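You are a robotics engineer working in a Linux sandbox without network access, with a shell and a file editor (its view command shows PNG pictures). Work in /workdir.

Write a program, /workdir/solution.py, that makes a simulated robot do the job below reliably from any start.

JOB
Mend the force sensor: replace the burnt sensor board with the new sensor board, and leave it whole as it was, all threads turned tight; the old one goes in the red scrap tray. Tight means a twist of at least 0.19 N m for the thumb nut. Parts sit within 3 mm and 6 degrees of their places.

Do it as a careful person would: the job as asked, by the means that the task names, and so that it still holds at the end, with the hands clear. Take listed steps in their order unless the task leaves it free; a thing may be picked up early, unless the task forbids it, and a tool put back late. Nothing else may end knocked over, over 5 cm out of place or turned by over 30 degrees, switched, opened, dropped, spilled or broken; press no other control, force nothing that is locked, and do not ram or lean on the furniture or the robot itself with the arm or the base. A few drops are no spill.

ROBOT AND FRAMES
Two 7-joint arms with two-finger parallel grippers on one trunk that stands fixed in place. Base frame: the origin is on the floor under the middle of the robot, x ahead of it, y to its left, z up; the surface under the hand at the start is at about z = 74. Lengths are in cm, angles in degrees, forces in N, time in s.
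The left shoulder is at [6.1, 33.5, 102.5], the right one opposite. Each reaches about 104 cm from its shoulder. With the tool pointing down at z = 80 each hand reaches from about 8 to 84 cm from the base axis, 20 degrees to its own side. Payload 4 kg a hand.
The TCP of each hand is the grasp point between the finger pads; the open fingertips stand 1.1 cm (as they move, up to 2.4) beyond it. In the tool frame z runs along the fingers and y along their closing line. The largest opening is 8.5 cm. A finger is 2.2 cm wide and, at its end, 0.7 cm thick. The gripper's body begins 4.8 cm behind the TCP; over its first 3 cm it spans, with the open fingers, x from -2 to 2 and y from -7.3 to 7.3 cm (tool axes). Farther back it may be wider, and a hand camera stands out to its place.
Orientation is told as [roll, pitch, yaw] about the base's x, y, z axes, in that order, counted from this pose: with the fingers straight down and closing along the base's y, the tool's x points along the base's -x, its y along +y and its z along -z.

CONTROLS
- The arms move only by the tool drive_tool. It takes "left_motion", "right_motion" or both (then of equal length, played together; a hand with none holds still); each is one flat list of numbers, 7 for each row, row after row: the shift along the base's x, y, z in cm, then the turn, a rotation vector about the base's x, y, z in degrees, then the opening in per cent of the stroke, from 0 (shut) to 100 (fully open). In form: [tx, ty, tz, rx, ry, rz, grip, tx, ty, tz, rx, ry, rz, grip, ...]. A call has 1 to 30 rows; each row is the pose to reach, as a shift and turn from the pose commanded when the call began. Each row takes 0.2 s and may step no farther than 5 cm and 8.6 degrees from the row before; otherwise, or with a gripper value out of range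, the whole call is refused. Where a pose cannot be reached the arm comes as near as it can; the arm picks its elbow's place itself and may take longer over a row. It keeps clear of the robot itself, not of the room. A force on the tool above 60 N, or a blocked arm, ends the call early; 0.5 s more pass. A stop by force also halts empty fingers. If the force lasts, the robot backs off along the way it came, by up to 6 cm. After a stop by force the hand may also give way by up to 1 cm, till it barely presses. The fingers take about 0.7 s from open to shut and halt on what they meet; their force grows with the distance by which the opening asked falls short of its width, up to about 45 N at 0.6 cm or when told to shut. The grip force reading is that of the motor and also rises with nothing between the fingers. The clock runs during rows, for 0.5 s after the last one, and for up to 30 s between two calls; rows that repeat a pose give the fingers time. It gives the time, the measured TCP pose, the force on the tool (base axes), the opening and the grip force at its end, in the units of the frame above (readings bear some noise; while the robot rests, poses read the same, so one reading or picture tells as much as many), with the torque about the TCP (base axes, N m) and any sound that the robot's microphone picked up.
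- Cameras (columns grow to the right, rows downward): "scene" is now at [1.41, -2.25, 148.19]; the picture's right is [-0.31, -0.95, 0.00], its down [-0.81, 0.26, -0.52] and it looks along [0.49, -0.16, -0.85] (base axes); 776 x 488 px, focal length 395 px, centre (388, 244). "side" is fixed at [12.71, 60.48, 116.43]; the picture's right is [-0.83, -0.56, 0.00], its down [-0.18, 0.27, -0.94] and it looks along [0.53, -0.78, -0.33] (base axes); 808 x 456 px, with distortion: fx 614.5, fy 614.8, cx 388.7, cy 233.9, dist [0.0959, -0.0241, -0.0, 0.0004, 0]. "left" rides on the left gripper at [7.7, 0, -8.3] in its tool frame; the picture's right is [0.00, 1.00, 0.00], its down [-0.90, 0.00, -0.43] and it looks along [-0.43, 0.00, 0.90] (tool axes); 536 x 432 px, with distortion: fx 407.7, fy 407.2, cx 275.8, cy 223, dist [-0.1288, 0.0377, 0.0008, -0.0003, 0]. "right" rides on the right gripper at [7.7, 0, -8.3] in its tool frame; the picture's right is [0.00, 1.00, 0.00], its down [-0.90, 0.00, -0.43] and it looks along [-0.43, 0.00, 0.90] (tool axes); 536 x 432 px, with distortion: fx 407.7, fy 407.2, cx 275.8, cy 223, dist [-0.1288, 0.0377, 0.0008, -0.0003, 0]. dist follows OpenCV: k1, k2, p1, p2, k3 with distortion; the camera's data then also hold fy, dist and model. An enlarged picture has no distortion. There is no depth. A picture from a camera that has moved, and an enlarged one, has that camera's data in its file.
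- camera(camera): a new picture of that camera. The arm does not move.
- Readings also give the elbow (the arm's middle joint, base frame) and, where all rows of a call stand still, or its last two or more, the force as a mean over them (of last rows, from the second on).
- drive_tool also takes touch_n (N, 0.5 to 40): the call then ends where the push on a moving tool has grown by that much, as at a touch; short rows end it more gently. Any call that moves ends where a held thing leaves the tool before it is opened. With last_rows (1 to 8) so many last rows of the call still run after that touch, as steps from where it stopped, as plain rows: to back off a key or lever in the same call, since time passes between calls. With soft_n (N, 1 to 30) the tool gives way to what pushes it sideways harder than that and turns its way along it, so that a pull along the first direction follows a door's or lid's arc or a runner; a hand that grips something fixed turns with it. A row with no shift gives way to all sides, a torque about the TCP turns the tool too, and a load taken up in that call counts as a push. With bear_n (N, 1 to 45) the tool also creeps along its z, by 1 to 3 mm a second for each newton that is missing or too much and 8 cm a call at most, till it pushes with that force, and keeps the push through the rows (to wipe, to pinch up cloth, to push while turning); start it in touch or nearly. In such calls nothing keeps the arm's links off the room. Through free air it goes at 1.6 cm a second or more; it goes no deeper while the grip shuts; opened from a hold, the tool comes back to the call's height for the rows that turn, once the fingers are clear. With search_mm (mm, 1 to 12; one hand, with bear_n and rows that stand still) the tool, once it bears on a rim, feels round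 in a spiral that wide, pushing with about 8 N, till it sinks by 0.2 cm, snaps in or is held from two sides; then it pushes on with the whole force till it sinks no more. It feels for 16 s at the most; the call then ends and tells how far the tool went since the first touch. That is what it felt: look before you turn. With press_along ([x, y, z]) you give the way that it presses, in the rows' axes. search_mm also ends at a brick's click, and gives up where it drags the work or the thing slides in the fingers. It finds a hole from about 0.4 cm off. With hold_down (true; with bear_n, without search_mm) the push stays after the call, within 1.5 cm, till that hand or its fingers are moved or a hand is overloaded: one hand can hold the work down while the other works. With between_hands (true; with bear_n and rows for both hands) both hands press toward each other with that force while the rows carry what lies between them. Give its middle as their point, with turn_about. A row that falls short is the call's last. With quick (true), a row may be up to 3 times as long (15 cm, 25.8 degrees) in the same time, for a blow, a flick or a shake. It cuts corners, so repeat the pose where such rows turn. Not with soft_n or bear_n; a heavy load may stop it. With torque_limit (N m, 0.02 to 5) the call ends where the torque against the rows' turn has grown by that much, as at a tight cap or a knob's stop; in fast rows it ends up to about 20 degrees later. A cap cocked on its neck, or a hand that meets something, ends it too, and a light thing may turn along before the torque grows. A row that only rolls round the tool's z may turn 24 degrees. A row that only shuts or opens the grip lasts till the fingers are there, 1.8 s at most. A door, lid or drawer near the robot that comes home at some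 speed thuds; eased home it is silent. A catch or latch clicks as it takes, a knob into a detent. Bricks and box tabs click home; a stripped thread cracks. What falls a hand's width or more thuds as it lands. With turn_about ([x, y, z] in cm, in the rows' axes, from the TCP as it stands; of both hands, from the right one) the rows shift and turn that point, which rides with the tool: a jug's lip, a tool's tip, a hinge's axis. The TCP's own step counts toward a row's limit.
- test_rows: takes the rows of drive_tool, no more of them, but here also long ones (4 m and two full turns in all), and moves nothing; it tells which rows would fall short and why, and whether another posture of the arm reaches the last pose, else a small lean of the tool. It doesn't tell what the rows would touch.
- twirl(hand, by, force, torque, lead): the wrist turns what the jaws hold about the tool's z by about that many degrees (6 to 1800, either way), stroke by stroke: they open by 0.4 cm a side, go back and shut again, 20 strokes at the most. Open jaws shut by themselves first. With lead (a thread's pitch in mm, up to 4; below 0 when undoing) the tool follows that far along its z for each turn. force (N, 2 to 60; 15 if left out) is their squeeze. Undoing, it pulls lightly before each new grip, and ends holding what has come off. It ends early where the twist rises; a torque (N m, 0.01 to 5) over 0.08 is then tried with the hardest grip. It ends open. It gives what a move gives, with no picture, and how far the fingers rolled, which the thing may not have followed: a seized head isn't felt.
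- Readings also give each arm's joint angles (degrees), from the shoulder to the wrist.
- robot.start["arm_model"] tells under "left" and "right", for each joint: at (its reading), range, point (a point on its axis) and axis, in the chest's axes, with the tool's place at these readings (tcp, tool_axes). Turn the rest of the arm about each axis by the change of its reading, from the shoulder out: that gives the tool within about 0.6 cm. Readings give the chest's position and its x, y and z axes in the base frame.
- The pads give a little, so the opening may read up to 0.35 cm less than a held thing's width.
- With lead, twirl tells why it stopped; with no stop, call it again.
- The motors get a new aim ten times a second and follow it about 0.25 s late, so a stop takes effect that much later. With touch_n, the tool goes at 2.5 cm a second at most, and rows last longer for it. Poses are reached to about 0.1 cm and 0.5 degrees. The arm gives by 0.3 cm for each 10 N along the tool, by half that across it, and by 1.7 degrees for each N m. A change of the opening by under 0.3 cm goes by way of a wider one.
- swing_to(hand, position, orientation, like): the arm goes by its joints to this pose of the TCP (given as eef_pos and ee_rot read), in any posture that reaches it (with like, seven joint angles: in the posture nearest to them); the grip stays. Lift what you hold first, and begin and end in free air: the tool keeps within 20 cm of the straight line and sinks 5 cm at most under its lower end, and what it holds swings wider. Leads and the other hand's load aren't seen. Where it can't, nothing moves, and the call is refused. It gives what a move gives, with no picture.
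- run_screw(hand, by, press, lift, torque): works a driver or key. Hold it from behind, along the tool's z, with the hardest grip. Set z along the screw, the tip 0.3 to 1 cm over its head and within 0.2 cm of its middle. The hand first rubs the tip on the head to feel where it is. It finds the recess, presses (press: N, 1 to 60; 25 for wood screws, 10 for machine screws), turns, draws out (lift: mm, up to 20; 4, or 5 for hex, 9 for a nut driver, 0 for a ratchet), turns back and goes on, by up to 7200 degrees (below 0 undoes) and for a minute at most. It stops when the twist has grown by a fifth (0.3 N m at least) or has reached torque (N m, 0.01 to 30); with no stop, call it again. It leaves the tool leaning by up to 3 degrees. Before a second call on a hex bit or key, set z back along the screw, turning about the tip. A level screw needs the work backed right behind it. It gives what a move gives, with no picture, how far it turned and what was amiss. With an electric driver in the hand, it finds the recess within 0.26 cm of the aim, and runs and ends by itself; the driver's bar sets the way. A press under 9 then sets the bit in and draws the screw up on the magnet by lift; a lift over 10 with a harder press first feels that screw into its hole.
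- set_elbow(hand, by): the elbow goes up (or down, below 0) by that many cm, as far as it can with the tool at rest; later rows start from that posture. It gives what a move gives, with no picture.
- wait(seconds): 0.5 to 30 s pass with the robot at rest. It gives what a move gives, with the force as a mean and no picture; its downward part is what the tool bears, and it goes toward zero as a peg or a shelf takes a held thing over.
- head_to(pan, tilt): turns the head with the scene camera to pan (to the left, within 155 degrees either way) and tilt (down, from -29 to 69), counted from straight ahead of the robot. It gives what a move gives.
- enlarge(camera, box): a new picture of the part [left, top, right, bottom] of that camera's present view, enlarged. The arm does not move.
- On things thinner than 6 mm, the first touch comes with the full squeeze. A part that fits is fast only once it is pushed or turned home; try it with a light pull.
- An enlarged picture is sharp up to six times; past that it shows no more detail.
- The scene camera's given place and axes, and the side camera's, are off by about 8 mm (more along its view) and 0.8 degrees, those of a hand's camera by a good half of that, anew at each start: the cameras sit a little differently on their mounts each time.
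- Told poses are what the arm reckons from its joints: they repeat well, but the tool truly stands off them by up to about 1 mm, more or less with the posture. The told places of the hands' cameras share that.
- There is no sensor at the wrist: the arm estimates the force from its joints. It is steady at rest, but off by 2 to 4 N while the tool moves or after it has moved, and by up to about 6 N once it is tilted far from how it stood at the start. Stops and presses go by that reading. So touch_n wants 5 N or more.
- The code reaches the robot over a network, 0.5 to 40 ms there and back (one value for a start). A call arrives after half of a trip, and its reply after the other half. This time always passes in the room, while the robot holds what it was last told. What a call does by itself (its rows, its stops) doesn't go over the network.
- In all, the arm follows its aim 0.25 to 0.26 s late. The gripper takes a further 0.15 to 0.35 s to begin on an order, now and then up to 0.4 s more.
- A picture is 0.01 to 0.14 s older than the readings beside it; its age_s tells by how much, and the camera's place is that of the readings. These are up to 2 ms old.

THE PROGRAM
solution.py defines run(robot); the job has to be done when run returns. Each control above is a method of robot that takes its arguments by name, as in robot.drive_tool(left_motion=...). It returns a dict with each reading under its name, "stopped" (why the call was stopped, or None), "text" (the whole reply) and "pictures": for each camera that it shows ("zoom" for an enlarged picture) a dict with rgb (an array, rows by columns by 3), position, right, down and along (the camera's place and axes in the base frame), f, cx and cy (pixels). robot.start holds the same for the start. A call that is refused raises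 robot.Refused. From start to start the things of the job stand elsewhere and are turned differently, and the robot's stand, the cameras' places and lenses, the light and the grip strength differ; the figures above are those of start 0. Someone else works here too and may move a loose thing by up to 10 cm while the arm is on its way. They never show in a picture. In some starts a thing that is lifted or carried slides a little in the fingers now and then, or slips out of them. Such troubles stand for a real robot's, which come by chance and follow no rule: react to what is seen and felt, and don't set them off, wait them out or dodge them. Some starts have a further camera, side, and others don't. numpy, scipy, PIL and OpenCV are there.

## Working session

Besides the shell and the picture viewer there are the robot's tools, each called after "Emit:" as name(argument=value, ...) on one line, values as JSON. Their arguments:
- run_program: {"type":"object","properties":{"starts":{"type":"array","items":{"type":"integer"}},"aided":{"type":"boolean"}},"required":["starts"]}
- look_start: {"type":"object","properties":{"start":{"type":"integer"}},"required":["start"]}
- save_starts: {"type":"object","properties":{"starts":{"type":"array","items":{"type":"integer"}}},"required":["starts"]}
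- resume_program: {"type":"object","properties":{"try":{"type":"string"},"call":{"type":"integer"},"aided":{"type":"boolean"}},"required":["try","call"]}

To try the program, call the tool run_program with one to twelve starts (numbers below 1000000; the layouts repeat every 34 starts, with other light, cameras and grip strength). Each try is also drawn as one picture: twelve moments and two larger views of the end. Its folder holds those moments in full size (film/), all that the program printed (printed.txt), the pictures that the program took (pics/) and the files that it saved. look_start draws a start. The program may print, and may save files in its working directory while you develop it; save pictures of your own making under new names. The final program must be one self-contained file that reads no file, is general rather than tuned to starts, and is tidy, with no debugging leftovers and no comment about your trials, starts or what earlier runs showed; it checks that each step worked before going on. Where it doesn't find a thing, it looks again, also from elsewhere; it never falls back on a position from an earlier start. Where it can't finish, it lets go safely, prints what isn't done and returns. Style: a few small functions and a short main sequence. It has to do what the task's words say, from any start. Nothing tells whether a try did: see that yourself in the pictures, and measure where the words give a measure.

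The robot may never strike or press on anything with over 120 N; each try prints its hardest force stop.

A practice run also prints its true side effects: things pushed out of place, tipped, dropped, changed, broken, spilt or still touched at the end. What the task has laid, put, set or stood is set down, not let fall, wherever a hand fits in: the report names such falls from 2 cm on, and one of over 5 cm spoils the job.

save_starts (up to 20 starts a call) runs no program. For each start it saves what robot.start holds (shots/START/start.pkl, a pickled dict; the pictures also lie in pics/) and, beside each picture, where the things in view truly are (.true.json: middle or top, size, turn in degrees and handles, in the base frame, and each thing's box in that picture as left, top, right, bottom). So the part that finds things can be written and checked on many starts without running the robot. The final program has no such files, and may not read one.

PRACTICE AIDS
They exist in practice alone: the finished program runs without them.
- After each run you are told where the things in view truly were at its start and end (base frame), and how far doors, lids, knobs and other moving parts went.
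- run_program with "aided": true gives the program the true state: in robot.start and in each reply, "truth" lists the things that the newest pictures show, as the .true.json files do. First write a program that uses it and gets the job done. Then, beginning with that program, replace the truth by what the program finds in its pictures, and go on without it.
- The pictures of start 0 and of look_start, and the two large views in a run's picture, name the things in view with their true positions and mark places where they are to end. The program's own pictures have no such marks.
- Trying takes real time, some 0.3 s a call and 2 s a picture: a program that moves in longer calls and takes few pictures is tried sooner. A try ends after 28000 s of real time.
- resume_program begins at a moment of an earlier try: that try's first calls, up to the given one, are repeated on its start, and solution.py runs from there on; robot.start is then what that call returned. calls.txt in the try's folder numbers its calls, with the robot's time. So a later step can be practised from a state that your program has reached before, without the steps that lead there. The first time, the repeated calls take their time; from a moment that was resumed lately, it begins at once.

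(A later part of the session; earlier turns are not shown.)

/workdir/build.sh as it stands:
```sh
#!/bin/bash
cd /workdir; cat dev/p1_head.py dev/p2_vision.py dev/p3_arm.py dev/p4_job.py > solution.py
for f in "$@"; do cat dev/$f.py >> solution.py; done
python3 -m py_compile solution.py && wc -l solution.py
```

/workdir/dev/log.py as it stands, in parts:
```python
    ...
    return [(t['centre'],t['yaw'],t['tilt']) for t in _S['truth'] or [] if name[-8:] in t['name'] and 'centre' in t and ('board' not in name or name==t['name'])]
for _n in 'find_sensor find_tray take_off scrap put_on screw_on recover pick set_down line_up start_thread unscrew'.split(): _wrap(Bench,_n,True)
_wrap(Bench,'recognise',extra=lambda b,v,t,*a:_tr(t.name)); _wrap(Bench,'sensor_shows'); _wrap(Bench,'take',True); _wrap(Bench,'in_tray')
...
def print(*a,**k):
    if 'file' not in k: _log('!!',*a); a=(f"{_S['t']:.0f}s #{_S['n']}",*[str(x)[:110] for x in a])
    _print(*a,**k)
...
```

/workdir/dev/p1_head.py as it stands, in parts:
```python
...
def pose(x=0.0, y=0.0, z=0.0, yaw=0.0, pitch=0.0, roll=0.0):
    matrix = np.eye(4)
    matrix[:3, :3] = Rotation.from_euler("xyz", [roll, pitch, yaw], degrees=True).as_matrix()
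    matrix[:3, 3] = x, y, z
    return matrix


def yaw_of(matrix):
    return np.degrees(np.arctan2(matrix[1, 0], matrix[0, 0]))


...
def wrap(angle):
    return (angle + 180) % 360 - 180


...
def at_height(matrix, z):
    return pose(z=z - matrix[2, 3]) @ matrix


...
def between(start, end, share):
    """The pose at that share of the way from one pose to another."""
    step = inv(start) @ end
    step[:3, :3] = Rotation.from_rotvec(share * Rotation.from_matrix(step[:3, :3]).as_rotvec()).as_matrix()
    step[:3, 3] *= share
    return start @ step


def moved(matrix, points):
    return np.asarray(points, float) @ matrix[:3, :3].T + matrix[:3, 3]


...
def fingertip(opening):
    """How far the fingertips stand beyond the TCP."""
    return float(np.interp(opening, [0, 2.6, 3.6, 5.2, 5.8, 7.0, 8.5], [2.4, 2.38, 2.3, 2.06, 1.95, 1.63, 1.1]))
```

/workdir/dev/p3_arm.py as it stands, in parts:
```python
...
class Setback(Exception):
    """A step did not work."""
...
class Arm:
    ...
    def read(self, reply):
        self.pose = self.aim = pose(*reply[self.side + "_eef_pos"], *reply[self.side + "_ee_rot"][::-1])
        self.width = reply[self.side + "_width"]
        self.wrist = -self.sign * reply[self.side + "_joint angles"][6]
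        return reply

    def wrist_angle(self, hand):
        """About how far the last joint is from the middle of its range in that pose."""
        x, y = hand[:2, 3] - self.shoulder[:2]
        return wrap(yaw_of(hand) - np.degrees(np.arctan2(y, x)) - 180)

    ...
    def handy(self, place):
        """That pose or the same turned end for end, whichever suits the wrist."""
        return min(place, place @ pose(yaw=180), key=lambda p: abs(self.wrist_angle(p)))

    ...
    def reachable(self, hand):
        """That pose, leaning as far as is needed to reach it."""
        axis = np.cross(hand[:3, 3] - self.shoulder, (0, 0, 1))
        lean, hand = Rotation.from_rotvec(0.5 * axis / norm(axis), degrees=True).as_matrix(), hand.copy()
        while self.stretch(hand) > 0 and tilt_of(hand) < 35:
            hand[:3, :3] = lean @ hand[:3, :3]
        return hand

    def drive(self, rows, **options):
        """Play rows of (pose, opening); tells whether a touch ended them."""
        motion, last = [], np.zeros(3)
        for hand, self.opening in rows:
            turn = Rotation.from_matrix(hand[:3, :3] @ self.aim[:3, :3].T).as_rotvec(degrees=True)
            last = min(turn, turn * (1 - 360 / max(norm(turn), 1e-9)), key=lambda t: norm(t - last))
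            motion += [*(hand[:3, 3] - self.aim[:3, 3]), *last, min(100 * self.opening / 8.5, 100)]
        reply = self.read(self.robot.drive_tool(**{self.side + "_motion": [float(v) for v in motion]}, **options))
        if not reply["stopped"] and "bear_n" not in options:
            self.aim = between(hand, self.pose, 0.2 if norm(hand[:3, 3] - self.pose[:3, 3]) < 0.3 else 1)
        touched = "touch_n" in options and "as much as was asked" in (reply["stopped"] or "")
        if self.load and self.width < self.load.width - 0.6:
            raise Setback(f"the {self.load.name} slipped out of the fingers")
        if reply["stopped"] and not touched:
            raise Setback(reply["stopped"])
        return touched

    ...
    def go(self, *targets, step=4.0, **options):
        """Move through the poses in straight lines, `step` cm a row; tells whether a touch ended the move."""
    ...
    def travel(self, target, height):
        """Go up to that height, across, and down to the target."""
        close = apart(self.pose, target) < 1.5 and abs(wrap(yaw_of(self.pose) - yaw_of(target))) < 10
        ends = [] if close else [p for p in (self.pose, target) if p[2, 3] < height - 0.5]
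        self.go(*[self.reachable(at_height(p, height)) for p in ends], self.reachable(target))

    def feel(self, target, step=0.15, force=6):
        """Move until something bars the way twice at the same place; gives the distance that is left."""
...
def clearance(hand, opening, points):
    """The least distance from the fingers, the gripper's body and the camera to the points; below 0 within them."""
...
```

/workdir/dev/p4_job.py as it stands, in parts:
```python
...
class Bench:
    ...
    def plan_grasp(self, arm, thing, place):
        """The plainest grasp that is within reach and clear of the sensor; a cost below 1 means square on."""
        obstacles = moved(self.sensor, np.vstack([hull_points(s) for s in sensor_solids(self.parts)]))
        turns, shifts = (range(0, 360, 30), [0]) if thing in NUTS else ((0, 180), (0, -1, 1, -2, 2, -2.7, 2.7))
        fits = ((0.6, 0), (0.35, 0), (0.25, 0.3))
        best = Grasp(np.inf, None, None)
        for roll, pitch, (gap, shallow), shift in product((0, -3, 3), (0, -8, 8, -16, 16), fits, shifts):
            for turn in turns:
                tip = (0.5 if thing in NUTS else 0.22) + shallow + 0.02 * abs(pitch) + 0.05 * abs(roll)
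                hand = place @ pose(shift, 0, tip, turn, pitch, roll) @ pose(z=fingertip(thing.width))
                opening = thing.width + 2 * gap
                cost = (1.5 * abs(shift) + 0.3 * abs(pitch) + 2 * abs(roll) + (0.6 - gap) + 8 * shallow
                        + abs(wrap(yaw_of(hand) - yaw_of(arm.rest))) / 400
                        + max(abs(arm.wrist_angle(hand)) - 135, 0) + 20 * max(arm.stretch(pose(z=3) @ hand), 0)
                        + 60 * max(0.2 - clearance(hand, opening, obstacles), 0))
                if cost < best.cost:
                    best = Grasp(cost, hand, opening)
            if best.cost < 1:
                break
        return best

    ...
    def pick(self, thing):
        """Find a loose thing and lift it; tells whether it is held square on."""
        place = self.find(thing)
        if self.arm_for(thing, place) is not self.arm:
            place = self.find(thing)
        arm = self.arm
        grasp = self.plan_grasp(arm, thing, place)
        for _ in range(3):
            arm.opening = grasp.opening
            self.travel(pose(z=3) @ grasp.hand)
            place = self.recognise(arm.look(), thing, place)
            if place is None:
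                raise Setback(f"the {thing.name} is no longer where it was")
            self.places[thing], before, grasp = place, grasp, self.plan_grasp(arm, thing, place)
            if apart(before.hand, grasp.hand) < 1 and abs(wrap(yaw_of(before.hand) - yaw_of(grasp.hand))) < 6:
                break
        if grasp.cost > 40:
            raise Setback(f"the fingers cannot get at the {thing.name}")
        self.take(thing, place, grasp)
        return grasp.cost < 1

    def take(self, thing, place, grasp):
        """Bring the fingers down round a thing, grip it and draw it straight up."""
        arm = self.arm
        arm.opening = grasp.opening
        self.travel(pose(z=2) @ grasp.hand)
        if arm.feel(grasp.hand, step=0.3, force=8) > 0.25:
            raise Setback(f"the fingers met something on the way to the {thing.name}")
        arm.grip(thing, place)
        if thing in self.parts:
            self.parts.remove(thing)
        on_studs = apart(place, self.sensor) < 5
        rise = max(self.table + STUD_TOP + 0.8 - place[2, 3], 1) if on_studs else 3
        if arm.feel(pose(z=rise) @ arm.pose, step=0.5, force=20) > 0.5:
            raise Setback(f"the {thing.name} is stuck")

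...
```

```bash
cd /workdir; cat runs/014_start19/log.txt | cut -c1-250 | grep -v "camera {\|colour_share\|candidates"
```

```text
 140.1 #1       drive l 14  [65.32, 13.65, 81.01] [0.1, -0.1, 90.0] w 0.99 0.1 F [-0.4, 0.3, 1.1] j [10, 62, 77]
 142.9 #2       drive l 15 {'touch_n': 6} [65.28, 13.69, 78.5] [0.1, -0.1, 90.1] w 0.99 0.1 F [0.8, 0.6, 2.1] j [11, 64, 78] TOUCH
 144.3 #3       drive l 13 {'touch_n': 6} [65.31, 13.7, 78.5] [0.1, -0.1, 90.1] w 0.99 0.1 F [0.2, 0.5, 1.7] j [11, 64, 78] TOUCH
 146.8 #4       drive l 10 {'bear_n': 6} [65.34, 17.6, 77.42] [-0.1, 0.1, 90.0] w 0.95 0.0 F [1.9, -1.8, 5.8] j [10, 67, 82]
 148.0 #5       drive l 3  [65.17, 17.68, 87.95] [0.0, -0.1, 90.1] w 0.99 0.0 F [1.5, 0.2, 0.9] j [10, 62, 80]
 148.0 #6 !! [([65.6, 16.4, 74.5], -10.0, 180)] [([64.5, 5.0, 78.5], -90.0, 0)]
 149.1 #7       drive l 3  [65.37, 15.93, 80.99] [0.1, -0.1, 90.0] w 0.99 0.0 F [0.2, -0.6, 1.4] j [10, 64, 80]
 152.5 #8       drive l 15 {'touch_n': 6} [65.35, 15.96, 77.43] [0.1, -0.1, 90.1] w 0.99 0.1 F [0.2, 1.1, 1.7] j [10, 66, 80] TOUCH
 154.1 #9       drive l 6 {'touch_n': 6} [65.38, 15.96, 77.43] [0.0, 0.0, 90.0] w 0.99 0.1 F [-0.3, 0.9, 0.6] j [10, 66, 80] TOUCH
 156.6 #10       drive l 10 {'bear_n': 10} [65.65, 19.97, 77.42] [-0.4, 0.2, 90.1] w 0.99 0.0 F [0.5, -0.8, 9.2] j [9, 69, 83]
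 157.7 #11       drive l 3  [65.29, 20.04, 87.55] [-0.1, 0.1, 90.1] w 0.99 0.0 F [0.7, 0.5, 0.0] j [9, 64, 82]
 157.7 #12 !! [([65.6, 20.5, 74.5], -9.0, 180)] [([64.5, 5.0, 78.5], -90.0, 0)]
 161.1 #13       drive l 14  [65.35, 17.98, 81.11] [0.3, 0.2, 179.7] w 0.99 0.0 F [1.1, -0.4, 1.0] j [29, 67, 3]
 164.6 #14       drive l 15 {'touch_n': 6} [65.39, 18.04, 77.45] [0.2, 0.1, 179.7] w 0.99 0.1 F [-0.6, 1.6, 1.8] j [28, 68, 3] TOUCH
 166.0 #15       drive l 6 {'touch_n': 6} [65.37, 17.94, 77.43] [-0.1, 0.0, -180.0] w 0.99 0.0 F [-0.8, 0.8, 2.5] j [28, 68, 3] TOUCH
 168.6 #16       drive l 10 {'bear_n': 4} [61.49, 17.93, 77.42] [-0.2, 0.2, -180.0] w 0.99 0.3 F [1.8, 0.5, 4.6] j [27, 78, 4]
 169.7 #17       drive l 3  [61.35, 17.95, 88.1] [-0.1, 0.1, -180.0] w 0.99 0.1 F [-0.1, -1.4, 1.0] j [29, 73, 0]
 169.7 #18 !! [([62.0, 20.4, 74.5], -9.0, 180)] [([64.5, 5.0, 78.5], -90.0, 0)]
 169.7 #18 >> pick  new sensor board
 172.5 #19       drive l 11  [35.9, 46.08, 101.82] [-0.3, -0.1, 89.8] w 8.53 0.0 F [0.8, 0.2, 1.3] j [8, 108, 115]
 175.6 #21       drive l 10  [62.35, 21.29, 88.16] [0.0, -0.2, 169.8] w 8.53 0.0 F [1.0, 0.0, 1.1] j [23, 72, 11]
 175.6 #22    fit [] [s] [ 62.1  20.5  74.  170.    0.    0. ] -> [[ 61.92  20.35  74.   170.1    0.     0.  ],0.94] 
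 175.6 #22    recognise   new sensor board -> [ 61.92  20.35  74.   170.1    0.     0.  ] [([62.0, 20.4, 74.5], -9.0, 180)]
 177.2 #23       drive l 3  [61.89, 20.35, 79.0] [0.0, -0.4, 169.9] w 7.0 0.0 F [0.9, -1.3, 0.8] j [21, 77, 11]
 177.2 #24    fit [] [s] [ 62.1  20.5  74.  170.    0.    0. ] -> [[ 61.97  20.41  74.   170.04   0.     0.  ],0.89] 
 177.2 #24    recognise   new sensor board -> [ 61.97  20.41  74.   170.04   0.     0.  ] [([62.0, 20.4, 74.5], -9.0, 180)]
 177.2 #24 >> take  new sensor board [ 61.97  20.41  74.   170.04   0.     0.  ] G(0.2 [ 61.97  20.41  76.17 170.04   0.     0.  ] 7.0)
 178.3 #25       drive l 1  [61.96, 20.46, 78.03] [0.0, -0.3, 170.0] w 7.0 0.1 F [0.9, 0.1, 1.5] j [20, 78, 12]
 180.2 #26       drive l 7 {'touch_n': 8} [61.91, 20.41, 76.09] [0.0, -0.3, 170.0] w 7.0 0.0 F [0.7, 0.6, 0.9] j [20, 78, 12]
 182.0 #27       drive l 1  [61.9, 20.4, 76.14] [-0.1, 0.0, 170.0] w 5.81 46.7 F [1.4, 0.6, 2.8] j [20, 79, 12]
 183.8 #28       drive l 6 {'touch_n': 20} [61.88, 20.36, 79.14] [-0.1, 0.2, 169.9] w 5.81 46.8 F [1.1, -0.5, -0.4] j [20, 78, 11]
 185.9 #29       drive l 13  [53.67, 11.71, 90.72] [0.2, 0.3, 137.4] w 0.0 34.8 F [-1.7, -1.6, 1.9] j [14, 84, 27] heard: thud stopped in row 9 (left hand): the held thing left the tool; the commanded pose is now the measured one
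```

```bash
cd /workdir && python3 - <<'E'
p='dev/p3_arm.py'; s=open(p).read()
s=s.replace('''between(hand, self.pose, 0.2 if norm(hand[:3, 3] - self.pose[:3, 3]) < 0.3 else 1)''','''between(hand, self.pose, np.clip(25 * norm(hand[:3, 3] - self.pose[:3, 3]) ** 2, 0.2, 1))''')
open(p,'w').write(s)
p='dev/p4_job.py'; s=open(p).read()
s=s.replace('''((0, 180), (0, -1, 1, -2, 2, -2.7, 2.7))
        fits = ((0.6, 0), (0.35, 0), (0.25, 0.3))
''','''((0, 180), (0, -1.2, 1.2))
''')
s=s.replace('''for roll, pitch, (gap, shallow), shift in product((0, -3, 3), (0, -8, 8, -16, 16), fits, shifts):''','''for roll, pitch, gap, shift in product((0, -3, 3), (0, -8, 8, -16, 16), (0.6, 0.35), shifts):''')
s=s.replace(''' + shallow + 0.02''',''' + 0.02''').replace(''' + 8 * shallow''','')
s=s.replace('''abs(wrap(yaw_of(hand) - yaw_of(arm.rest))) / 400''','''abs(arm.wrist_angle(hand) - arm.wrist) / 600 + abs(arm.wrist_angle(hand)) / 400''')
s=s.replace('''+ 60 * max(0.2 - clearance(hand, opening, obstacles), 0))''','''+ 50 * (clearance(hand, opening, obstacles) < 0.2))''')
s=s.replace('''        for _ in range(3):
            arm.opening = grasp.opening
''','''        for _ in range(3):
            if grasp.cost > 40:
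                break
            arm.opening = grasp.opening
''')
s=s.replace('''        if grasp.cost > 40:
            raise Setback(f"the fingers cannot get at the {thing.name}")
''','''        if grasp.cost > 40:
            self.drag_clear(thing)
            raise Setback(f"the fingers cannot get at the {thing.name}")
''')
s=s.replace('''    def take(self, thing, place, grasp):''','''    def drag_clear(self, thing):
        """Put the fingertips on a thing that they cannot get round, and draw it away from the sensor."""
        arm, place = self.arm, self.places[thing]
        x, y, _ = moved(inv(self.sensor), place[:3, 3])
        away = yaw_of(self.sensor) + np.degrees(np.arctan2(y, x - np.clip(x, -4, 4)))
        hand, shift = arm.handy(pose(*place[:3, 3], away)), pose(*moved(pose(yaw=away), (4, 0, 0)))
        arm.opening = 1
        self.travel(at_height(hand, self.cruise - 2))
        arm.feel(arm.reachable(at_height(hand, self.table + fingertip(1) + 0.2)), step=0.4)
        arm.go(arm.reachable(shift @ arm.aim), step=0.4, bear_n=5)
        self.places[thing] = shift @ place

    def take(self, thing, place, grasp):''')
open(p,'w').write(s)
p='dev/log.py'; s=open(p).read()
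s=s.replace("start_thread unscrew'","start_thread unscrew drag_clear'")
open(p,'w').write(s)
E
./build.sh log
```

```text
1008 solution.py
```

Emit:
run_program(starts=[0,1,2,3,5,14,19,23], aided=true)

```text
start 0: the program ran to its end; ended at 874 s after 451 calls; force stops 0; side effects: none; picture: runs/015_start0/film.png
truly, at the start (base frame, cm): new sensor board middle [56.5, -20.3, 74.5], turned 108.0 degrees; spacer frame middle [64.5, -15.0, 78.5], turned -90.0 degrees; measuring cross middle [64.5, -15.0, 79.6], turned -90.0 degrees; dust seal middle [64.5, -15.0, 80.6], turned -90.0 degrees; tool plate middle [64.5, -15.0, 82.0], turned -90.0 degrees; thumb nut middle [64.5, -11.2, 83.0], turned -90.0 degrees; thumb nut middle [64.5, -18.8, 83.0], turned -90.0 degrees; burnt sensor board middle [64.5, -15.0, 77.5], turned -90.0 degrees; red scrap tray top [76.0, 15.0, 74.4], turned -90.0 degrees; sensor housing middle [64.5, -15.0, 78.5], turned -90.0 degrees; tennis ball middle [69.4, -50.8, 77.7], turned -82.0 degrees
truly, at the end (base frame, cm): new sensor board middle [64.4, -15.0, 77.5], turned 90.0 degrees; spacer frame middle [64.4, -15.0, 78.5], turned -90.0 degrees; measuring cross middle [64.4, -15.0, 79.6], turned -90.0 degrees; dust seal middle [64.4, -15.0, 80.6], turned -90.0 degrees; tool plate middle [64.4, -15.0, 82.0], turned -90.0 degrees; thumb nut middle [64.4, -11.2, 83.0], turned 116.0 degrees; thumb nut middle [64.4, -18.8, 83.0], turned 64.0 degrees; burnt sensor board middle [76.1, 14.8, 74.9], turned -90.0 degrees; red scrap tray top [76.0, 15.0, 74.4], turned -90.0 degrees; tennis ball middle [69.4, -50.8, 77.7], turned -82.0 degrees; white dish middle [69.4, -50.8, 75.2], turned -82.0 degrees
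871s #450 The force sensor is mended.
real 1225

start 1: the program ran to its end; ended at 913 s after 438 calls; force stops 0; side effects: none; picture: runs/015_start1/film.png
truly, at the start (base frame, cm): new sensor board middle [62.2, -21.7, 74.5], turned 172.0 degrees; spacer frame middle [69.5, -5.0, 78.5], turned -90.0 degrees; measuring cross middle [69.5, -5.0, 79.6], turned -90.0 degrees; dust seal middle [69.5, -5.0, 80.6], turned -90.0 degrees; tool plate middle [69.5, -5.0, 82.0], turned -90.0 degrees; thumb nut middle [69.5, -1.2, 83.0], turned -90.0 degrees; thumb nut middle [69.5, -8.8, 83.0], turned -90.0 degrees; burnt sensor board middle [69.5, -5.0, 77.5], turned -90.0 degrees; red scrap tray top [81.0, 25.0, 74.4], turned -90.0 degrees; tennis ball middle [76.7, -38.5, 77.7], turned -116.0 degrees; white dish middle [76.7, -38.5, 75.2], turned -116.0 degrees; sensor housing middle [69.5, -5.0, 78.5], turned -90.0 degrees; red scrap tray middle [81.0, 25.0, 75.5], turned -90.0 degrees
truly, at the end (base frame, cm): new sensor board middle [69.5, -5.0, 77.5], turned -90.0 degrees; spacer frame middle [69.5, -4.9, 78.5], turned 90.0 degrees; measuring cross middle [69.5, -4.9, 79.6], turned -90.0 degrees; dust seal middle [69.5, -4.9, 80.6], turned -90.0 degrees; tool plate middle [69.5, -5.0, 82.0], turned -90.0 degrees; thumb nut middle [69.5, -1.2, 83.0], turned 129.0 degrees; thumb nut middle [69.5, -8.8, 83.0], turned 128.0 degrees; burnt sensor board middle [81.1, 25.0, 74.9], turned -90.0 degrees; red scrap tray top [81.0, 25.0, 74.4], turned -90.0 degrees
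910s #437 The force sensor is mended.
real 1196

start 2: the program ran to its end; ended at 922 s after 460 calls; force stops 0; side effects: none; picture: runs/015_start2/film.png
truly, at the start (base frame, cm): new sensor board middle [63.2, -17.9, 74.5], turned 53.0 degrees; spacer frame middle [69.5, -5.0, 78.5], turned -90.0 degrees; measuring cross middle [69.5, -5.0, 79.6], turned -90.0 degrees; dust seal middle [69.5, -5.0, 80.6], turned -90.0 degrees; tool plate middle [69.5, -5.0, 82.0], turned -90.0 degrees; thumb nut middle [69.5, -1.2, 83.0], turned -90.0 degrees; thumb nut middle [69.5, -8.8, 83.0], turned -90.0 degrees; burnt sensor board middle [69.5, -5.0, 77.5], turned -90.0 degrees; red scrap tray top [81.0, 25.0, 74.4], turned -90.0 degrees; sensor housing middle [69.5, -5.0, 78.5], turned -90.0 degrees
truly, at the end (base frame, cm): new sensor board middle [69.5, -5.0, 77.5], turned 90.0 degrees; spacer frame middle [69.5, -5.0, 78.5], turned -90.0 degrees; measuring cross middle [69.5, -5.0, 79.6], turned -90.0 degrees; dust seal middle [69.5, -5.0, 80.6], turned -90.0 degrees; tool plate middle [69.5, -5.0, 82.0], turned -90.0 degrees; thumb nut middle [69.5, -1.2, 83.0], turned 109.0 degrees; thumb nut middle [69.5, -8.8, 83.0], turned 70.0 degrees; burnt sensor board middle [81.0, 24.9, 74.9], turned -91.0 degrees; red scrap tray top [81.0, 25.0, 74.4], turned -90.0 degrees
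360s #165 Setback: the spacer frame is not the uppermost part
364s #170 Setback: the spacer frame is not the uppermost part
367s #174 Setback: the spacer frame is not the uppermost part
747s #391 Setback: the second thumb nut has shifted in the fingers
919s #459 The force sensor is mended.
real 1234

start 3: the program ran to its end; ended at 896 s after 500 calls; force stops 0; side effects: none; picture: runs/015_start3/film.png
truly, at the start (base frame, cm): new sensor board middle [51.2, -23.6, 74.5], turned -80.0 degrees; spacer frame middle [54.5, 5.0, 78.5], turned -90.0 degrees; measuring cross middle [54.5, 5.0, 79.6], turned -90.0 degrees; dust seal middle [54.5, 5.0, 80.6], turned -90.0 degrees; tool plate middle [54.5, 5.0, 82.0], turned -90.0 degrees; thumb nut middle [54.5, 8.8, 83.0], turned -90.0 degrees; thumb nut middle [54.5, 1.2, 83.0], turned -90.0 degrees; burnt sensor board middle [54.5, 5.0, 77.5], turned -90.0 degrees; red scrap tray top [66.0, 35.0, 74.4], turned -90.0 degrees; tennis ball middle [63.6, -26.7, 77.7], turned -58.0 degrees; sensor housing middle [54.5, 5.0, 78.5], turned -90.0 degrees; white dish middle [63.6, -26.7, 75.2], turned -58.0 degrees; red scrap tray middle [66.0, 35.0, 75.5], turned -90.0 degrees; leaflet middle [87.7, -5.2, 87.3], turned -91.0 degrees
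truly, at the end (base frame, cm): new sensor board middle [54.6, 5.0, 77.5], turned -90.0 degrees; spacer frame middle [54.6, 4.9, 78.5], turned -90.0 degrees; measuring cross middle [54.5, 5.0, 79.6], turned -90.0 degrees; dust seal middle [54.5, 5.0, 80.6], turned -90.0 degrees; tool plate middle [54.6, 4.9, 82.0], turned -90.0 degrees; thumb nut middle [39.5, 6.1, 74.9], turned -93.0 degrees; thumb nut middle [54.6, 1.2, 83.0], turned -31.0 degrees; burnt sensor board middle [66.1, 35.1, 74.9], turned 90.0 degrees; red scrap tray top [66.0, 35.0, 74.4], turned -90.0 degrees; tennis ball middle [63.6, -26.7, 77.7], turned -58.0 degrees; red scrap tray middle [66.0, 35.0, 75.5], turned -90.0 degrees; white dish middle [63.6, -26.7, 75.2], turned -58.0 degrees
565s #323 Setback: the first thumb nut has shifted in the fingers
740s #401 Setback: the second thumb nut has shifted in the fingers
767s #419 Setback: the second thumb nut has shifted in the fingers
794s #437 Setback: the second thumb nut has shifted in the fingers
823s #455 Setback: the second thumb nut has shifted in the fingers
851s #473 Setback: the second thumb nut has shifted in the fingers
879s #491 Setback: the second thumb nut has shifted in the fingers
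893s #499 Not done: screw the second thumb nut tight
real 1071

start 5: the program ran to its end; ended at 885 s after 430 calls; force stops 0; side effects: none; picture: runs/015_start5/film.png
truly, at the start (base frame, cm): new sensor board middle [64.9, -30.2, 74.5], turned 84.0 degrees; spacer frame middle [69.5, -5.0, 78.5], turned -90.0 degrees; measuring cross middle [69.5, -5.0, 79.6], turned -90.0 degrees; dust seal middle [69.5, -5.0, 80.6], turned -90.0 degrees; tool plate middle [69.5, -5.0, 82.0], turned -90.0 degrees; thumb nut middle [69.5, -1.2, 83.0], turned -90.0 degrees; thumb nut middle [69.5, -8.8, 83.0], turned -90.0 degrees; burnt sensor board middle [69.5, -5.0, 77.5], turned -90.0 degrees; red scrap tray top [81.0, 25.0, 74.4], turned -90.0 degrees; sensor housing middle [69.5, -5.0, 78.5], turned -90.0 degrees; red scrap tray middle [81.0, 25.0, 75.5], turned -90.0 degrees
truly, at the end (base frame, cm): new sensor board middle [69.5, -5.0, 77.5], turned 90.0 degrees; spacer frame middle [69.5, -5.0, 78.5], turned -90.0 degrees; measuring cross middle [69.5, -5.0, 79.6], turned -90.0 degrees; dust seal middle [69.4, -5.0, 80.6], turned -90.0 degrees; tool plate middle [69.4, -5.1, 82.0], turned -90.0 degrees; thumb nut middle [69.4, -1.2, 83.0], turned 108.0 degrees; thumb nut middle [69.5, -8.8, 83.0], turned 88.0 degrees; burnt sensor board middle [81.0, 25.0, 74.9], turned -90.0 degrees; red scrap tray top [81.0, 25.0, 74.4], turned -90.0 degrees
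882s #429 The force sensor is mended.
real 1223

start 14: the program ran to its end; ended at 943 s after 484 calls; force stops 0; side effects: none; picture: runs/015_start14/film.png
truly, at the start (base frame, cm): new sensor board middle [74.6, -8.3, 74.5], turned -177.0 degrees; spacer frame middle [64.5, -10.0, 78.5], turned -90.0 degrees; measuring cross middle [64.5, -10.0, 79.6], turned -90.0 degrees; dust seal middle [64.5, -10.0, 80.6], turned -90.0 degrees; tool plate middle [64.5, -10.0, 82.0], turned -90.0 degrees; thumb nut middle [64.5, -6.2, 83.0], turned -90.0 degrees; thumb nut middle [64.5, -13.8, 83.0], turned -90.0 degrees; burnt sensor board middle [64.5, -10.0, 77.5], turned -90.0 degrees; red scrap tray top [76.0, 20.0, 74.4], turned -90.0 degrees; sensor housing middle [64.5, -10.0, 78.5], turned -90.0 degrees; red scrap tray middle [76.0, 20.0, 75.5], turned -90.0 degrees; tennis ball middle [76.8, -45.7, 77.7], turned -105.0 degrees
truly, at the end (base frame, cm): new sensor board middle [64.4, -10.0, 77.5], turned -90.0 degrees; spacer frame middle [64.4, -10.0, 78.5], turned -90.0 degrees; measuring cross middle [64.4, -10.0, 79.6], turned -90.0 degrees; dust seal middle [64.3, -10.0, 80.6], turned -90.0 degrees; tool plate middle [64.3, -10.1, 82.0], turned -90.0 degrees; thumb nut middle [64.3, -6.2, 83.0], turned 78.0 degrees; thumb nut middle [64.3, -13.8, 83.0], turned 72.0 degrees; burnt sensor board middle [75.5, 19.9, 74.9], turned -89.0 degrees; red scrap tray top [76.0, 20.0, 74.4], turned -90.0 degrees
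398s #200 Setback: the hand's pictures do not agree with each other
420s #215 Setback: the hand's pictures do not agree with each other
940s #483 The force sensor is mended.
real 1344

start 19: the program ran to its end; ended at 603 s after 354 calls; force stops 0; side effects: none; picture: runs/015_start19/film.png
truly, at the start (base frame, cm): new sensor board middle [74.5, 6.2, 74.5], turned -57.0 degrees; spacer frame middle [64.5, 5.0, 78.5], turned -90.0 degrees; measuring cross middle [64.5, 5.0, 79.6], turned -90.0 degrees; dust seal middle [64.5, 5.0, 80.6], turned -90.0 degrees; tool plate middle [64.5, 5.0, 82.0], turned -90.0 degrees; thumb nut middle [64.5, 8.8, 83.0], turned -90.0 degrees; thumb nut middle [64.5, 1.2, 83.0], turned -90.0 degrees; burnt sensor board middle [64.5, 5.0, 77.5], turned -90.0 degrees; red scrap tray top [76.0, 35.0, 74.4], turned -90.0 degrees; sensor housing middle [64.5, 5.0, 78.5], turned -90.0 degrees; tennis ball middle [77.1, -30.0, 77.7], turned -124.0 degrees; white dish middle [77.1, -30.0, 75.2], turned -124.0 degrees
truly, at the end (base frame, cm): new sensor board middle [64.5, 5.0, 77.5], turned -90.0 degrees; spacer frame middle [64.5, 5.0, 78.5], turned -90.0 degrees; measuring cross middle [64.5, 4.9, 79.6], turned -90.0 degrees; dust seal middle [64.5, 4.9, 80.6], turned -90.0 degrees; tool plate middle [64.5, 5.0, 82.0], turned -90.0 degrees; thumb nut middle [55.2, -6.7, 74.9], turned -112.0 degrees; thumb nut middle [49.9, 7.9, 74.9], turned -113.0 degrees; burnt sensor board middle [76.2, 35.1, 74.9], turned 90.0 degrees; red scrap tray top [76.0, 35.0, 74.4], turned -90.0 degrees
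561s #316 Setback: the first thumb nut is no longer where it was
569s #323 Setback: the first thumb nut is no longer where it was
576s #330 Setback: the first thumb nut is no longer where it was
582s #336 Setback: the first thumb nut is no longer where it was
589s #343 Setback: the first thumb nut is no longer where it was
596s #350 Setback: the first thumb nut is no longer where it was
600s #353 Not done: screw the first thumb nut tight; screw the second thumb nut tight
real 678

start 23: the program ran to its end; ended at 909 s after 479 calls; force stops 0; side effects: none; picture: runs/015_start23/film.png
truly, at the start (base frame, cm): new sensor board middle [45.5, -28.6, 74.5], turned 26.0 degrees; spacer frame middle [54.5, -15.0, 78.5], turned -90.0 degrees; measuring cross middle [54.5, -15.0, 79.6], turned -90.0 degrees; dust seal middle [54.5, -15.0, 80.6], turned -90.0 degrees; tool plate middle [54.5, -15.0, 82.0], turned -90.0 degrees; thumb nut middle [54.5, -11.2, 83.0], turned -90.0 degrees; thumb nut middle [54.5, -18.8, 83.0], turned -90.0 degrees; burnt sensor board middle [54.5, -15.0, 77.5], turned -90.0 degrees; red scrap tray top [66.0, 15.0, 74.4], turned -90.0 degrees; tennis ball middle [55.1, -49.8, 77.7], turned -96.0 degrees; white dish middle [55.1, -49.8, 75.2], turned -96.0 degrees; sensor housing middle [54.5, -15.0, 78.5], turned -90.0 degrees; red scrap tray middle [66.0, 15.0, 75.5], turned -90.0 degrees
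truly, at the end (base frame, cm): new sensor board middle [54.4, -15.1, 77.5], turned 90.0 degrees; spacer frame middle [54.4, -15.1, 78.5], turned -90.0 degrees; measuring cross middle [54.4, -15.1, 79.6], turned 90.0 degrees; dust seal middle [54.4, -15.1, 80.6], turned -90.0 degrees; tool plate middle [54.4, -15.1, 82.0], turned -90.0 degrees; thumb nut middle [54.5, -11.3, 83.0], turned 75.0 degrees; thumb nut middle [54.5, -18.9, 83.0], turned 39.0 degrees; burnt sensor board middle [66.0, 15.2, 74.9], turned -90.0 degrees; red scrap tray top [66.0, 15.0, 74.4], turned -90.0 degrees; tennis ball middle [55.1, -49.8, 77.7], turned -96.0 degrees; white dish middle [55.1, -49.8, 75.2], turned -96.0 degrees; sensor housing middle [54.5, -15.1, 78.5], turned -90.0 degrees
354s #172 Setback: the spacer frame slipped out of the fingers
371s #181 Setback: the fingers cannot get at the spacer frame
752s #414 Setback: the second thumb nut slipped out of the fingers
906s #478 The force sensor is mended.
real 1229
```

```bash
cd /workdir; cat > stats.py <<'E'
import re,sys,glob,collections
D=collections.defaultdict(list)
for f in sorted(sum([glob.glob(f'runs/{r}_*/log.txt') for r in sys.argv[1:]],[])):
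    sh=[];cs=None
    for l in open(f):
        m=re.search(r'   fit .*,([\d.]+)\] *$',l)
        if m: sh.append(float(m[1])); continue
        m=re.search(r'colour_share.*-> ([\d.]+)',l)
        if m: cs=float(m[1]); continue
        m=re.search(r'>> (take_off|put_on|screw_on|scrap) +(.*)',l)
        if m: cur=m[2].strip().split()[-1] if 'burnt' not in l else 'burnt'
        m=re.search(r'   (sensor_shows|recognise|measure_load|calibrate)',l)
        if m and sh:
            D[m[1],cur if m[1]!='calibrate' else ''].append(f"{max(sh)*100:.0f}"+(f"/{cs*100:.0f}" if cs is not None and cs<.9 else '')); sh=[];cs=None
        if 'camera' in l: sh=[];cs=None
for k in sorted(D): print(*k,':',*sorted(D[k],key=lambda s:int(s.split('/')[0]))[:14],'| colour',*sorted([s for s in D[k] if '/' in s],key=lambda s:int(s.split('/')[1]))[:5],'n',len(D[k]))
E
python3 stats.py 015; grep ">> \(find\|take_off\|scrap\|put_on\|screw_on\|start_thr\)" runs/015_start0/log.txt | awk '{printf "%s %s %s| ",$1,$4,$NF}'; echo; grep -h "twirl" runs/015_start{0,14}/log.txt | sed 's/{.*F \[[^]]*\]//' | cut -c1-170
```

```text
calibrate  : 60 80 87 88 90 90 90 90 90 92 94 95 96 96 | colour n 14
measure_load board : 89 92 92 94 94 95 97 99 | colour n 8
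measure_load cross : 74 74 77 77 81 81 83 84 | colour n 8
measure_load frame : 71 78 80 80 81 81 81 82 82 | colour n 9
measure_load nut : 38 39 40 40 40 44 44 44 46 51 53 54 54 57 | colour n 21
measure_load plate : 75 77 78 80 82 82 83 86 | colour n 8
measure_load seal : 66 79 79 80 81 82 85 85 86 | colour n 9
recognise board : 74 85 91 91 91 92 93 93 93 94 95 95 95 96 | colour n 24
recognise burnt : 55/82 68 68 70 72 75 80 85 85 87 87 88 88 89 | colour 55/82 n 26
recognise cross : 77 84 85/75 85 86 86 86 86 87 87 87 88 88/70 88 | colour 88/70 85/75 n 18
recognise frame : 75 76 79 81 84 84 85 85 86 86 87 87 88 88 | colour n 21
recognise nut : 40 43 43 47 47 48 51 51 52 52 53 55 60 65 | colour n 56
recognise plate : 73/80 88 88 89 89 89 89/74 90 90 94 96 96 97 97 | colour 89/74 73/80 n 18
recognise seal : 68 80 82 84 85 86 86 87 87 88 88 88 88 92 | colour n 16
sensor_shows board : 91 91 91 91 92 92 93 95 | colour n 8
sensor_shows burnt : 88 90 90 91 91 91 95 95 | colour n 8
sensor_shows cross : 78/85 78/83 79/86 79 79/85 81 82/83 82/85 82/88 83 83/88 84/85 84/87 84 | colour 82/83 78/83 84/85 82/85 78/85 n 16
sensor_shows frame : 69 70 70 73 74 75 75 76/88 76 76 77 77 80/88 80 | colour 90/78 84/79 83/83 86/83 76/88 n 19
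sensor_shows nut : 75 81 83 83 84 85 85 85 85 87 87 87 91 | colour n 13
sensor_shows plate : 91 91 91 93 93 94 94 94 95 95 96 96 96 96 | colour n 16
sensor_shows seal : 83 83 84 84 84 86 86 86 87 87 88 88 89 90 | colour n 16
0.0 find_sensor find_sensor| 31.5 find_tray find_tray| 31.5 take_off nut| 157.7 take_off nut| 280.4 take_off plate| 298.2 take_off seal| 316.7 take_off cross| 335.1 take_off frame| 354.3 take_off board| 373.6 scrap board| 377.1 find_tray find_tray| 414.2 put_on board| 467.5 put_on frame| 491.7 put_on cross| 515.0 put_on seal| 539.3 put_on plate| 560.8 screw_on nut| 570.8 start_thread nut| 716.4 screw_on nut| 726.4 start_thread nut| 
 700.6 #387       twirl r 0  j [-40, 59, -78] fingers rolled: 72.0 strokes: 3 stopped: the twist at the wrist rose to the torque asked for
 712.4 #388       twirl r 0  j [-39, 59, -80] fingers rolled: 2.0 strokes: 2 stopped: the twist at the wrist rose to the torque asked for
 854.5 #447       twirl r 0  j [-42, 66, -80] fingers rolled: 136.0 strokes: 3 stopped: the twist at the wrist rose to the torque asked for
 867.0 #448       twirl r 0  j [-40, 66, -83] fingers rolled: 1.0 strokes: 2 stopped: the twist at the wrist rose to the torque asked for
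 766.5 #419       twirl r 0  j [-38, 52, -74] fingers rolled: 71.0 strokes: 3 stopped: the twist at the wrist rose to the torque asked for
 778.8 #420       twirl r 0  j [-36, 52, -75] fingers rolled: 1.0 strokes: 2 stopped: the twist at the wrist rose to the torque asked for
 925.8 #480       twirl r 0  j [-63, 60, 15] fingers rolled: 32.0 strokes: 2 stopped: the twist at the wrist rose to the torque asked for
 937.8 #481       twirl r 0  j [-60, 60, 4] fingers rolled: 11.0 strokes: 2 stopped: the twist at the wrist rose to the torque asked for
```

```bash
cd /workdir && grep -B4 -A22 "spacer frame slipped" runs/015_start23/log.txt | grep -v "camera {\|colour_share\|candidates" | cut -c1-200; grep -B5 -A16 "nut slipped" runs/015_start23/log.txt | grep -v "camera {\|colour_share\|candidates" | cut -c1-200; grep -h "measure_load" runs/015_start{3,2}/log.txt | cut -c1-190
```

```text
 352.4 #170       drive r 12 {'touch_n': 20} [54.51, -15.1, 86.14] [0.1, 0.0, -90.0] w 5.21 35.2 F [0.4, -0.4, -0.1] j [-37, 86, 46]
 352.4 #171 >> set_down  [ 34.2   -1.7   74.02 -89.84   0.     0.  ]
 354.4 #172       drive r 11  [41.13, -6.28, 88.4] [0.3, -0.1, -90.0] w 0.0 19.6 F [0.8, -0.1, 0.9] j [-40, 101, 28] stopped in row 7 (right hand): the held thing left the tool; the commanded pose is 
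 354.4 #172 !! Setback: the spacer frame slipped out of the fingers
 354.4 #172 >> recover 
 355.9 #173       wait {'seconds': 1}
 356.6 #174       drive r 1  [41.25, -6.46, 88.31] [0.2, -0.1, -90.1] w 0.0 19.7 F [-0.1, -1.0, 1.1] j [-40, 101, 28]
 356.6 #174 >> take_off  spacer frame
 357.8 #175       drive r 1  [41.25, -6.46, 88.32] [0.2, -0.1, -90.1] w 8.47 0.1 F [-0.2, -0.7, 2.0] j [-40, 101, 28]
 357.8 #176    fit [] [s] [ 46.8  -12.5   74.02  80.     0.     0.  ] -> [[ 46.95 -12.78  74.02  79.47   0.     0.  ],0.85] 
 357.8 #176    recognise   spacer frame -> [ 46.95 -12.78  74.02  79.47   0.     0.  ] [([47.0, -12.7, 74.5], -101.0, 0)]
 357.8 #176 >> pick  spacer frame
 359.3 #177       drive r 3  [47.02, -12.82, 88.31] [-0.2, 0.0, -100.7] w 8.47 0.2 F [0.3, -0.5, 0.5] j [-37, 97, 31]
 359.3 #178    fit [] [s] [ 54.52 -15.09  78.02 -89.84   0.     0.  ] -> [[ 53.99 -14.54  78.83 -90.95  -0.19   1.65],0.68] 
 359.3 #178    fit [] [s] [ 54.52 -15.09  78.82 -89.84   0.     0.  ] -> [[ 53.96 -14.6   78.94 -90.61   0.55   1.01],0.68] 
 359.3 #178    fit [] [s] [ 54.52 -15.09  79.62 -89.84   0.     0.  ] -> [[ 54.61 -15.26  79.3  -91.1   -0.1   -1.89],0.29] 
 359.3 #178    fit [] [s] [ 54.52 -15.09  80.42 -89.84   0.     0.  ] -> [[ 54.61 -15.22  80.22 -90.78   1.21  -0.26],0.22] 
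 359.3 #178    fit [] [s] [ 54.52 -15.09  81.22 -89.84   0.     0.  ] -> [[ 54.51 -15.02  81.28 -90.91   1.78   0.51],0.23] 
 359.3 #178    fit [] [s] [ 54.52 -15.09  82.02 -89.84   0.     0.  ] -> [[ 54.47 -15.01  82.47 -87.    -2.6    0.46],0.31] 
 359.3 #178    fit [] [s] [ 54.52 -15.09  82.82 -89.84   0.     0.  ] -> [[ 54.4  -15.16  82.94 -87.74  -1.3   -0.21],0.36] 
 747.9 #412       drive r 1  [39.3, -16.78, 76.95] [-0.1, -0.3, -150.2] w 2.59 36.0 F [-0.5, -1.0, 2.5] j [-45, 119, -47]
 749.8 #413       drive r 7 {'touch_n': 20} [39.37, -16.77, 80.01] [-0.1, -0.3, -150.2] w 2.59 35.9 F [-1.0, -1.0, -0.1] j [-49, 118, -43]
 749.8 #413 >> start_thread  second thumb nut
 749.8 #413 >> line_up  [ 54.53 -18.89  83.42 -38.79   0.     0.  ]
 751.6 #414       drive r 18  [41.62, -17.01, 88.43] [-0.2, 0.0, -133.6] w 0.0 28.8 F [-0.3, 0.4, 0.8] j [-64, 110, -18] stopped in row 7 (right hand): the held thing left the tool; the commanded pose
 751.6 #414 !! Setback: the second thumb nut slipped out of the fingers
 751.6 #414 >> recover 
 753.1 #415       wait {'seconds': 1}
 753.8 #416       drive r 1  [41.63, -17.0, 88.43] [-0.2, 0.0, -133.7] w 0.0 29.2 F [0.0, -1.0, 1.5] j [-64, 110, -18]
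 753.8 #416 >> screw_on  second thumb nut
 753.8 #416 >> pick  second thumb nut
 755.1 #417       drive r 4  [41.57, -17.02, 88.3] [-0.2, -0.1, -163.7] w 8.52 0.1 F [-0.7, -2.2, 1.0] j [-55, 110, -42]
 755.1 #418    fit [] [s] [ 39.6  -16.7   74.02 -73.6    0.     0.  ] -> [[ 39.34 -16.81  74.02 -75.18   0.     0.  ],0.96] 
 755.1 #418    recognise   second thumb nut -> [ 39.34 -16.81  74.02 -73.6    0.     0.  ] [([54.5, -11.3, 83.0], 76.0, 0), ([39.4, -16.8, 74.9], -41.0, 0)]
 756.5 #419       drive r 4  [39.29, -16.83, 79.81] [-0.1, -0.2, -163.5] w 3.84 0.1 F [-1.1, -2.0, 1.7] j [-45, 119, -53]
 756.5 #420    fit [] [s] [ 39.6  -16.7   74.02 -73.6    0.     0.  ] -> [[ 39.33 -16.89  74.02 -78.31   0.     0.  ],0.84] 
 445.9 #233    measure_load left -> True [-0.09 -0.02 -2.12 -0.44  0.31 -0.04] world [54.65  4.93 84.07 89.66  0.31  0.06] [([54.6, 5.0, 84.5], -90.0, 0)]
 469.2 #250    measure_load left -> True [-0.02 -0.06 -2.27  0.12  0.48  0.03] world [54.67  4.91 84.   90.11  0.78 -0.17] [([54.6, 5.0, 84.4], -90.0, 1)]
 497.1 #271    measure_load left -> True [-0.04 -0.06 -2.11  0.06 -0.46  0.11] world [54.63  4.96 83.91 90.16 -0.26  0.11] [([54.5, 5.0, 84.5], -90.0, 0)]
 520.0 #289    measure_load left -> True [ 0.01 -0.04 -2.3   0.02  0.19 -0.02] world [54.65  4.91 83.98 90.02  0.09  0.08] [([54.6, 5.0, 84.4], -90.0, 0)]
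 541.1 #306    measure_load left -> True [ 0.01 -0.04 -2.28  0.02 -0.31 -0.04] world [54.68  5.   83.86 90.02 -0.41 -0.14] [([54.6, 5.0, 84.8], -90.0, 0)]
 564.6 #323    measure_load left -> False [ -0.04  -0.03  -2.89 -60.    -0.04  -0.14] world [  54.59    1.23   83.9  -148.4    -0.04   -0.14] [([51.3, 19.5, 74.9], -95.0, 0), ([54.6, 1.2, 84
 590.5 #341    measure_load left -> True [ 0.13  0.01 -2.94  0.    1.65 -0.01] world [ 54.6    1.06  83.94 -88.5    1.75   0.09] [([51.3, 19.5, 74.9], -95.0, 0), ([54.6, 1.1, 84.8], 11.0, 1)
 740.5 #401    measure_load left -> False [ -0.01   0.    -2.85 -60.2    0.05  -0.09] world [  54.63    8.82   83.93 -142.      0.24   -0.21] [([54.6, 8.8, 84.8], 32.0, 1), ([54.6, 1.2, 83.0
 767.3 #419    measure_load left -> False [ -0.05  -0.01  -2.84 -30.3   -0.12   0.19] world [  54.56    8.83   83.9  -111.8    -0.33    0.42] [([54.6, 8.8, 84.8], 63.0, 1), ([54.6, 1.2, 83.0
 794.4 #437    measure_load left -> False [  0.04  -0.06  -2.84 -29.7   -0.05  -0.09] world [  54.51    8.77   83.86 -111.4    -0.1    -0.17] [([54.6, 8.8, 84.7], 63.0, 0), ([54.6, 1.2, 83.0
 822.7 #455    measure_load left -> False [  0.     0.01  -2.87 -30.1    0.05   0.09] world [  54.58    8.74   83.87 -111.6     0.09   -0.05] [([54.6, 8.7, 84.8], 64.0, 1), ([54.6, 1.2, 83.0
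 851.4 #473    measure_load left -> False [  0.03  -0.02  -2.88 -29.6    0.04  -0.14] world [  54.53    8.71   83.96 -111.     -0.15   -0.26] [([54.6, 8.7, 84.8], 65.0, 1), ([54.6, 1.2, 83.0
 879.3 #491    measure_load left -> False [ -0.01  -0.05  -2.85 -30.1    0.05   0.09] world [  54.55    8.79   83.92 -111.7    -0.21    0.24] [([54.6, 8.8, 84.8], 65.0, 0), ([54.6, 1.2, 83.0
 471.3 #242    measure_load right -> True [-0.09  0.06 -2.1  -0.48  0.27 -0.02] world [ 69.58  -4.86  84.03 -90.68   0.27  -0.32] [([69.6, -4.9, 84.5], 90.0, 0)]
 495.4 #259    measure_load right -> True [ 0.    0.1  -2.3  -0.49  0.34 -0.06] world [ 69.59  -5.04  83.94 -90.79   0.24   0.04] [([69.6, -5.0, 84.4], -91.0, 0)]
 518.0 #276    measure_load right -> True [-0.03  0.09 -2.15 -0.15  0.51 -0.07] world [ 69.63  -4.89  84.07 -90.45   0.51   0.23] [([69.6, -4.9, 84.6], -90.0, 1)]
 542.5 #295    measure_load right -> True [ 0.03  0.06 -2.29 -0.54  0.57 -0.01] world [ 69.68  -5.09  84.   -91.04   0.47  -0.01] [([69.7, -5.1, 84.4], -91.0, 0)]
 563.8 #312    measure_load right -> True [ 0.04  0.06 -2.14 -0.17  0.58  0.04] world [ 69.62  -5.07  84.05 -90.67   0.68   0.04] [([69.6, -5.1, 84.9], -90.0, 0)]
 586.2 #329    measure_load right -> True [ 0.12  0.01 -2.93  0.    2.48 -0.03] world [ 69.66  -1.25  83.8  -28.6    2.28  -0.13] [([69.6, -1.3, 84.8], 146.0, 1), ([55.3, -9.5, 74.9], 12.0, 
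 746.6 #391    measure_load right -> False [-0.02 -0.03 -2.91 60.    0.14  0.04] world [69.46 -8.84 83.87 25.8   0.17 -0.1 ] [([69.5, -1.2, 83.0], 110.0, 0), ([69.6, -9.0, 84.7], 122.0, 0)]
 772.5 #409    measure_load right -> True [ 0.18  0.01 -2.97  0.    1.5  -0.02] world [ 69.69  -8.94  83.79 -34.     1.5   -0.02] [([69.5, -1.2, 83.0], 110.0, 0), ([69.6, -8.9, 84.8], 123.0,
```

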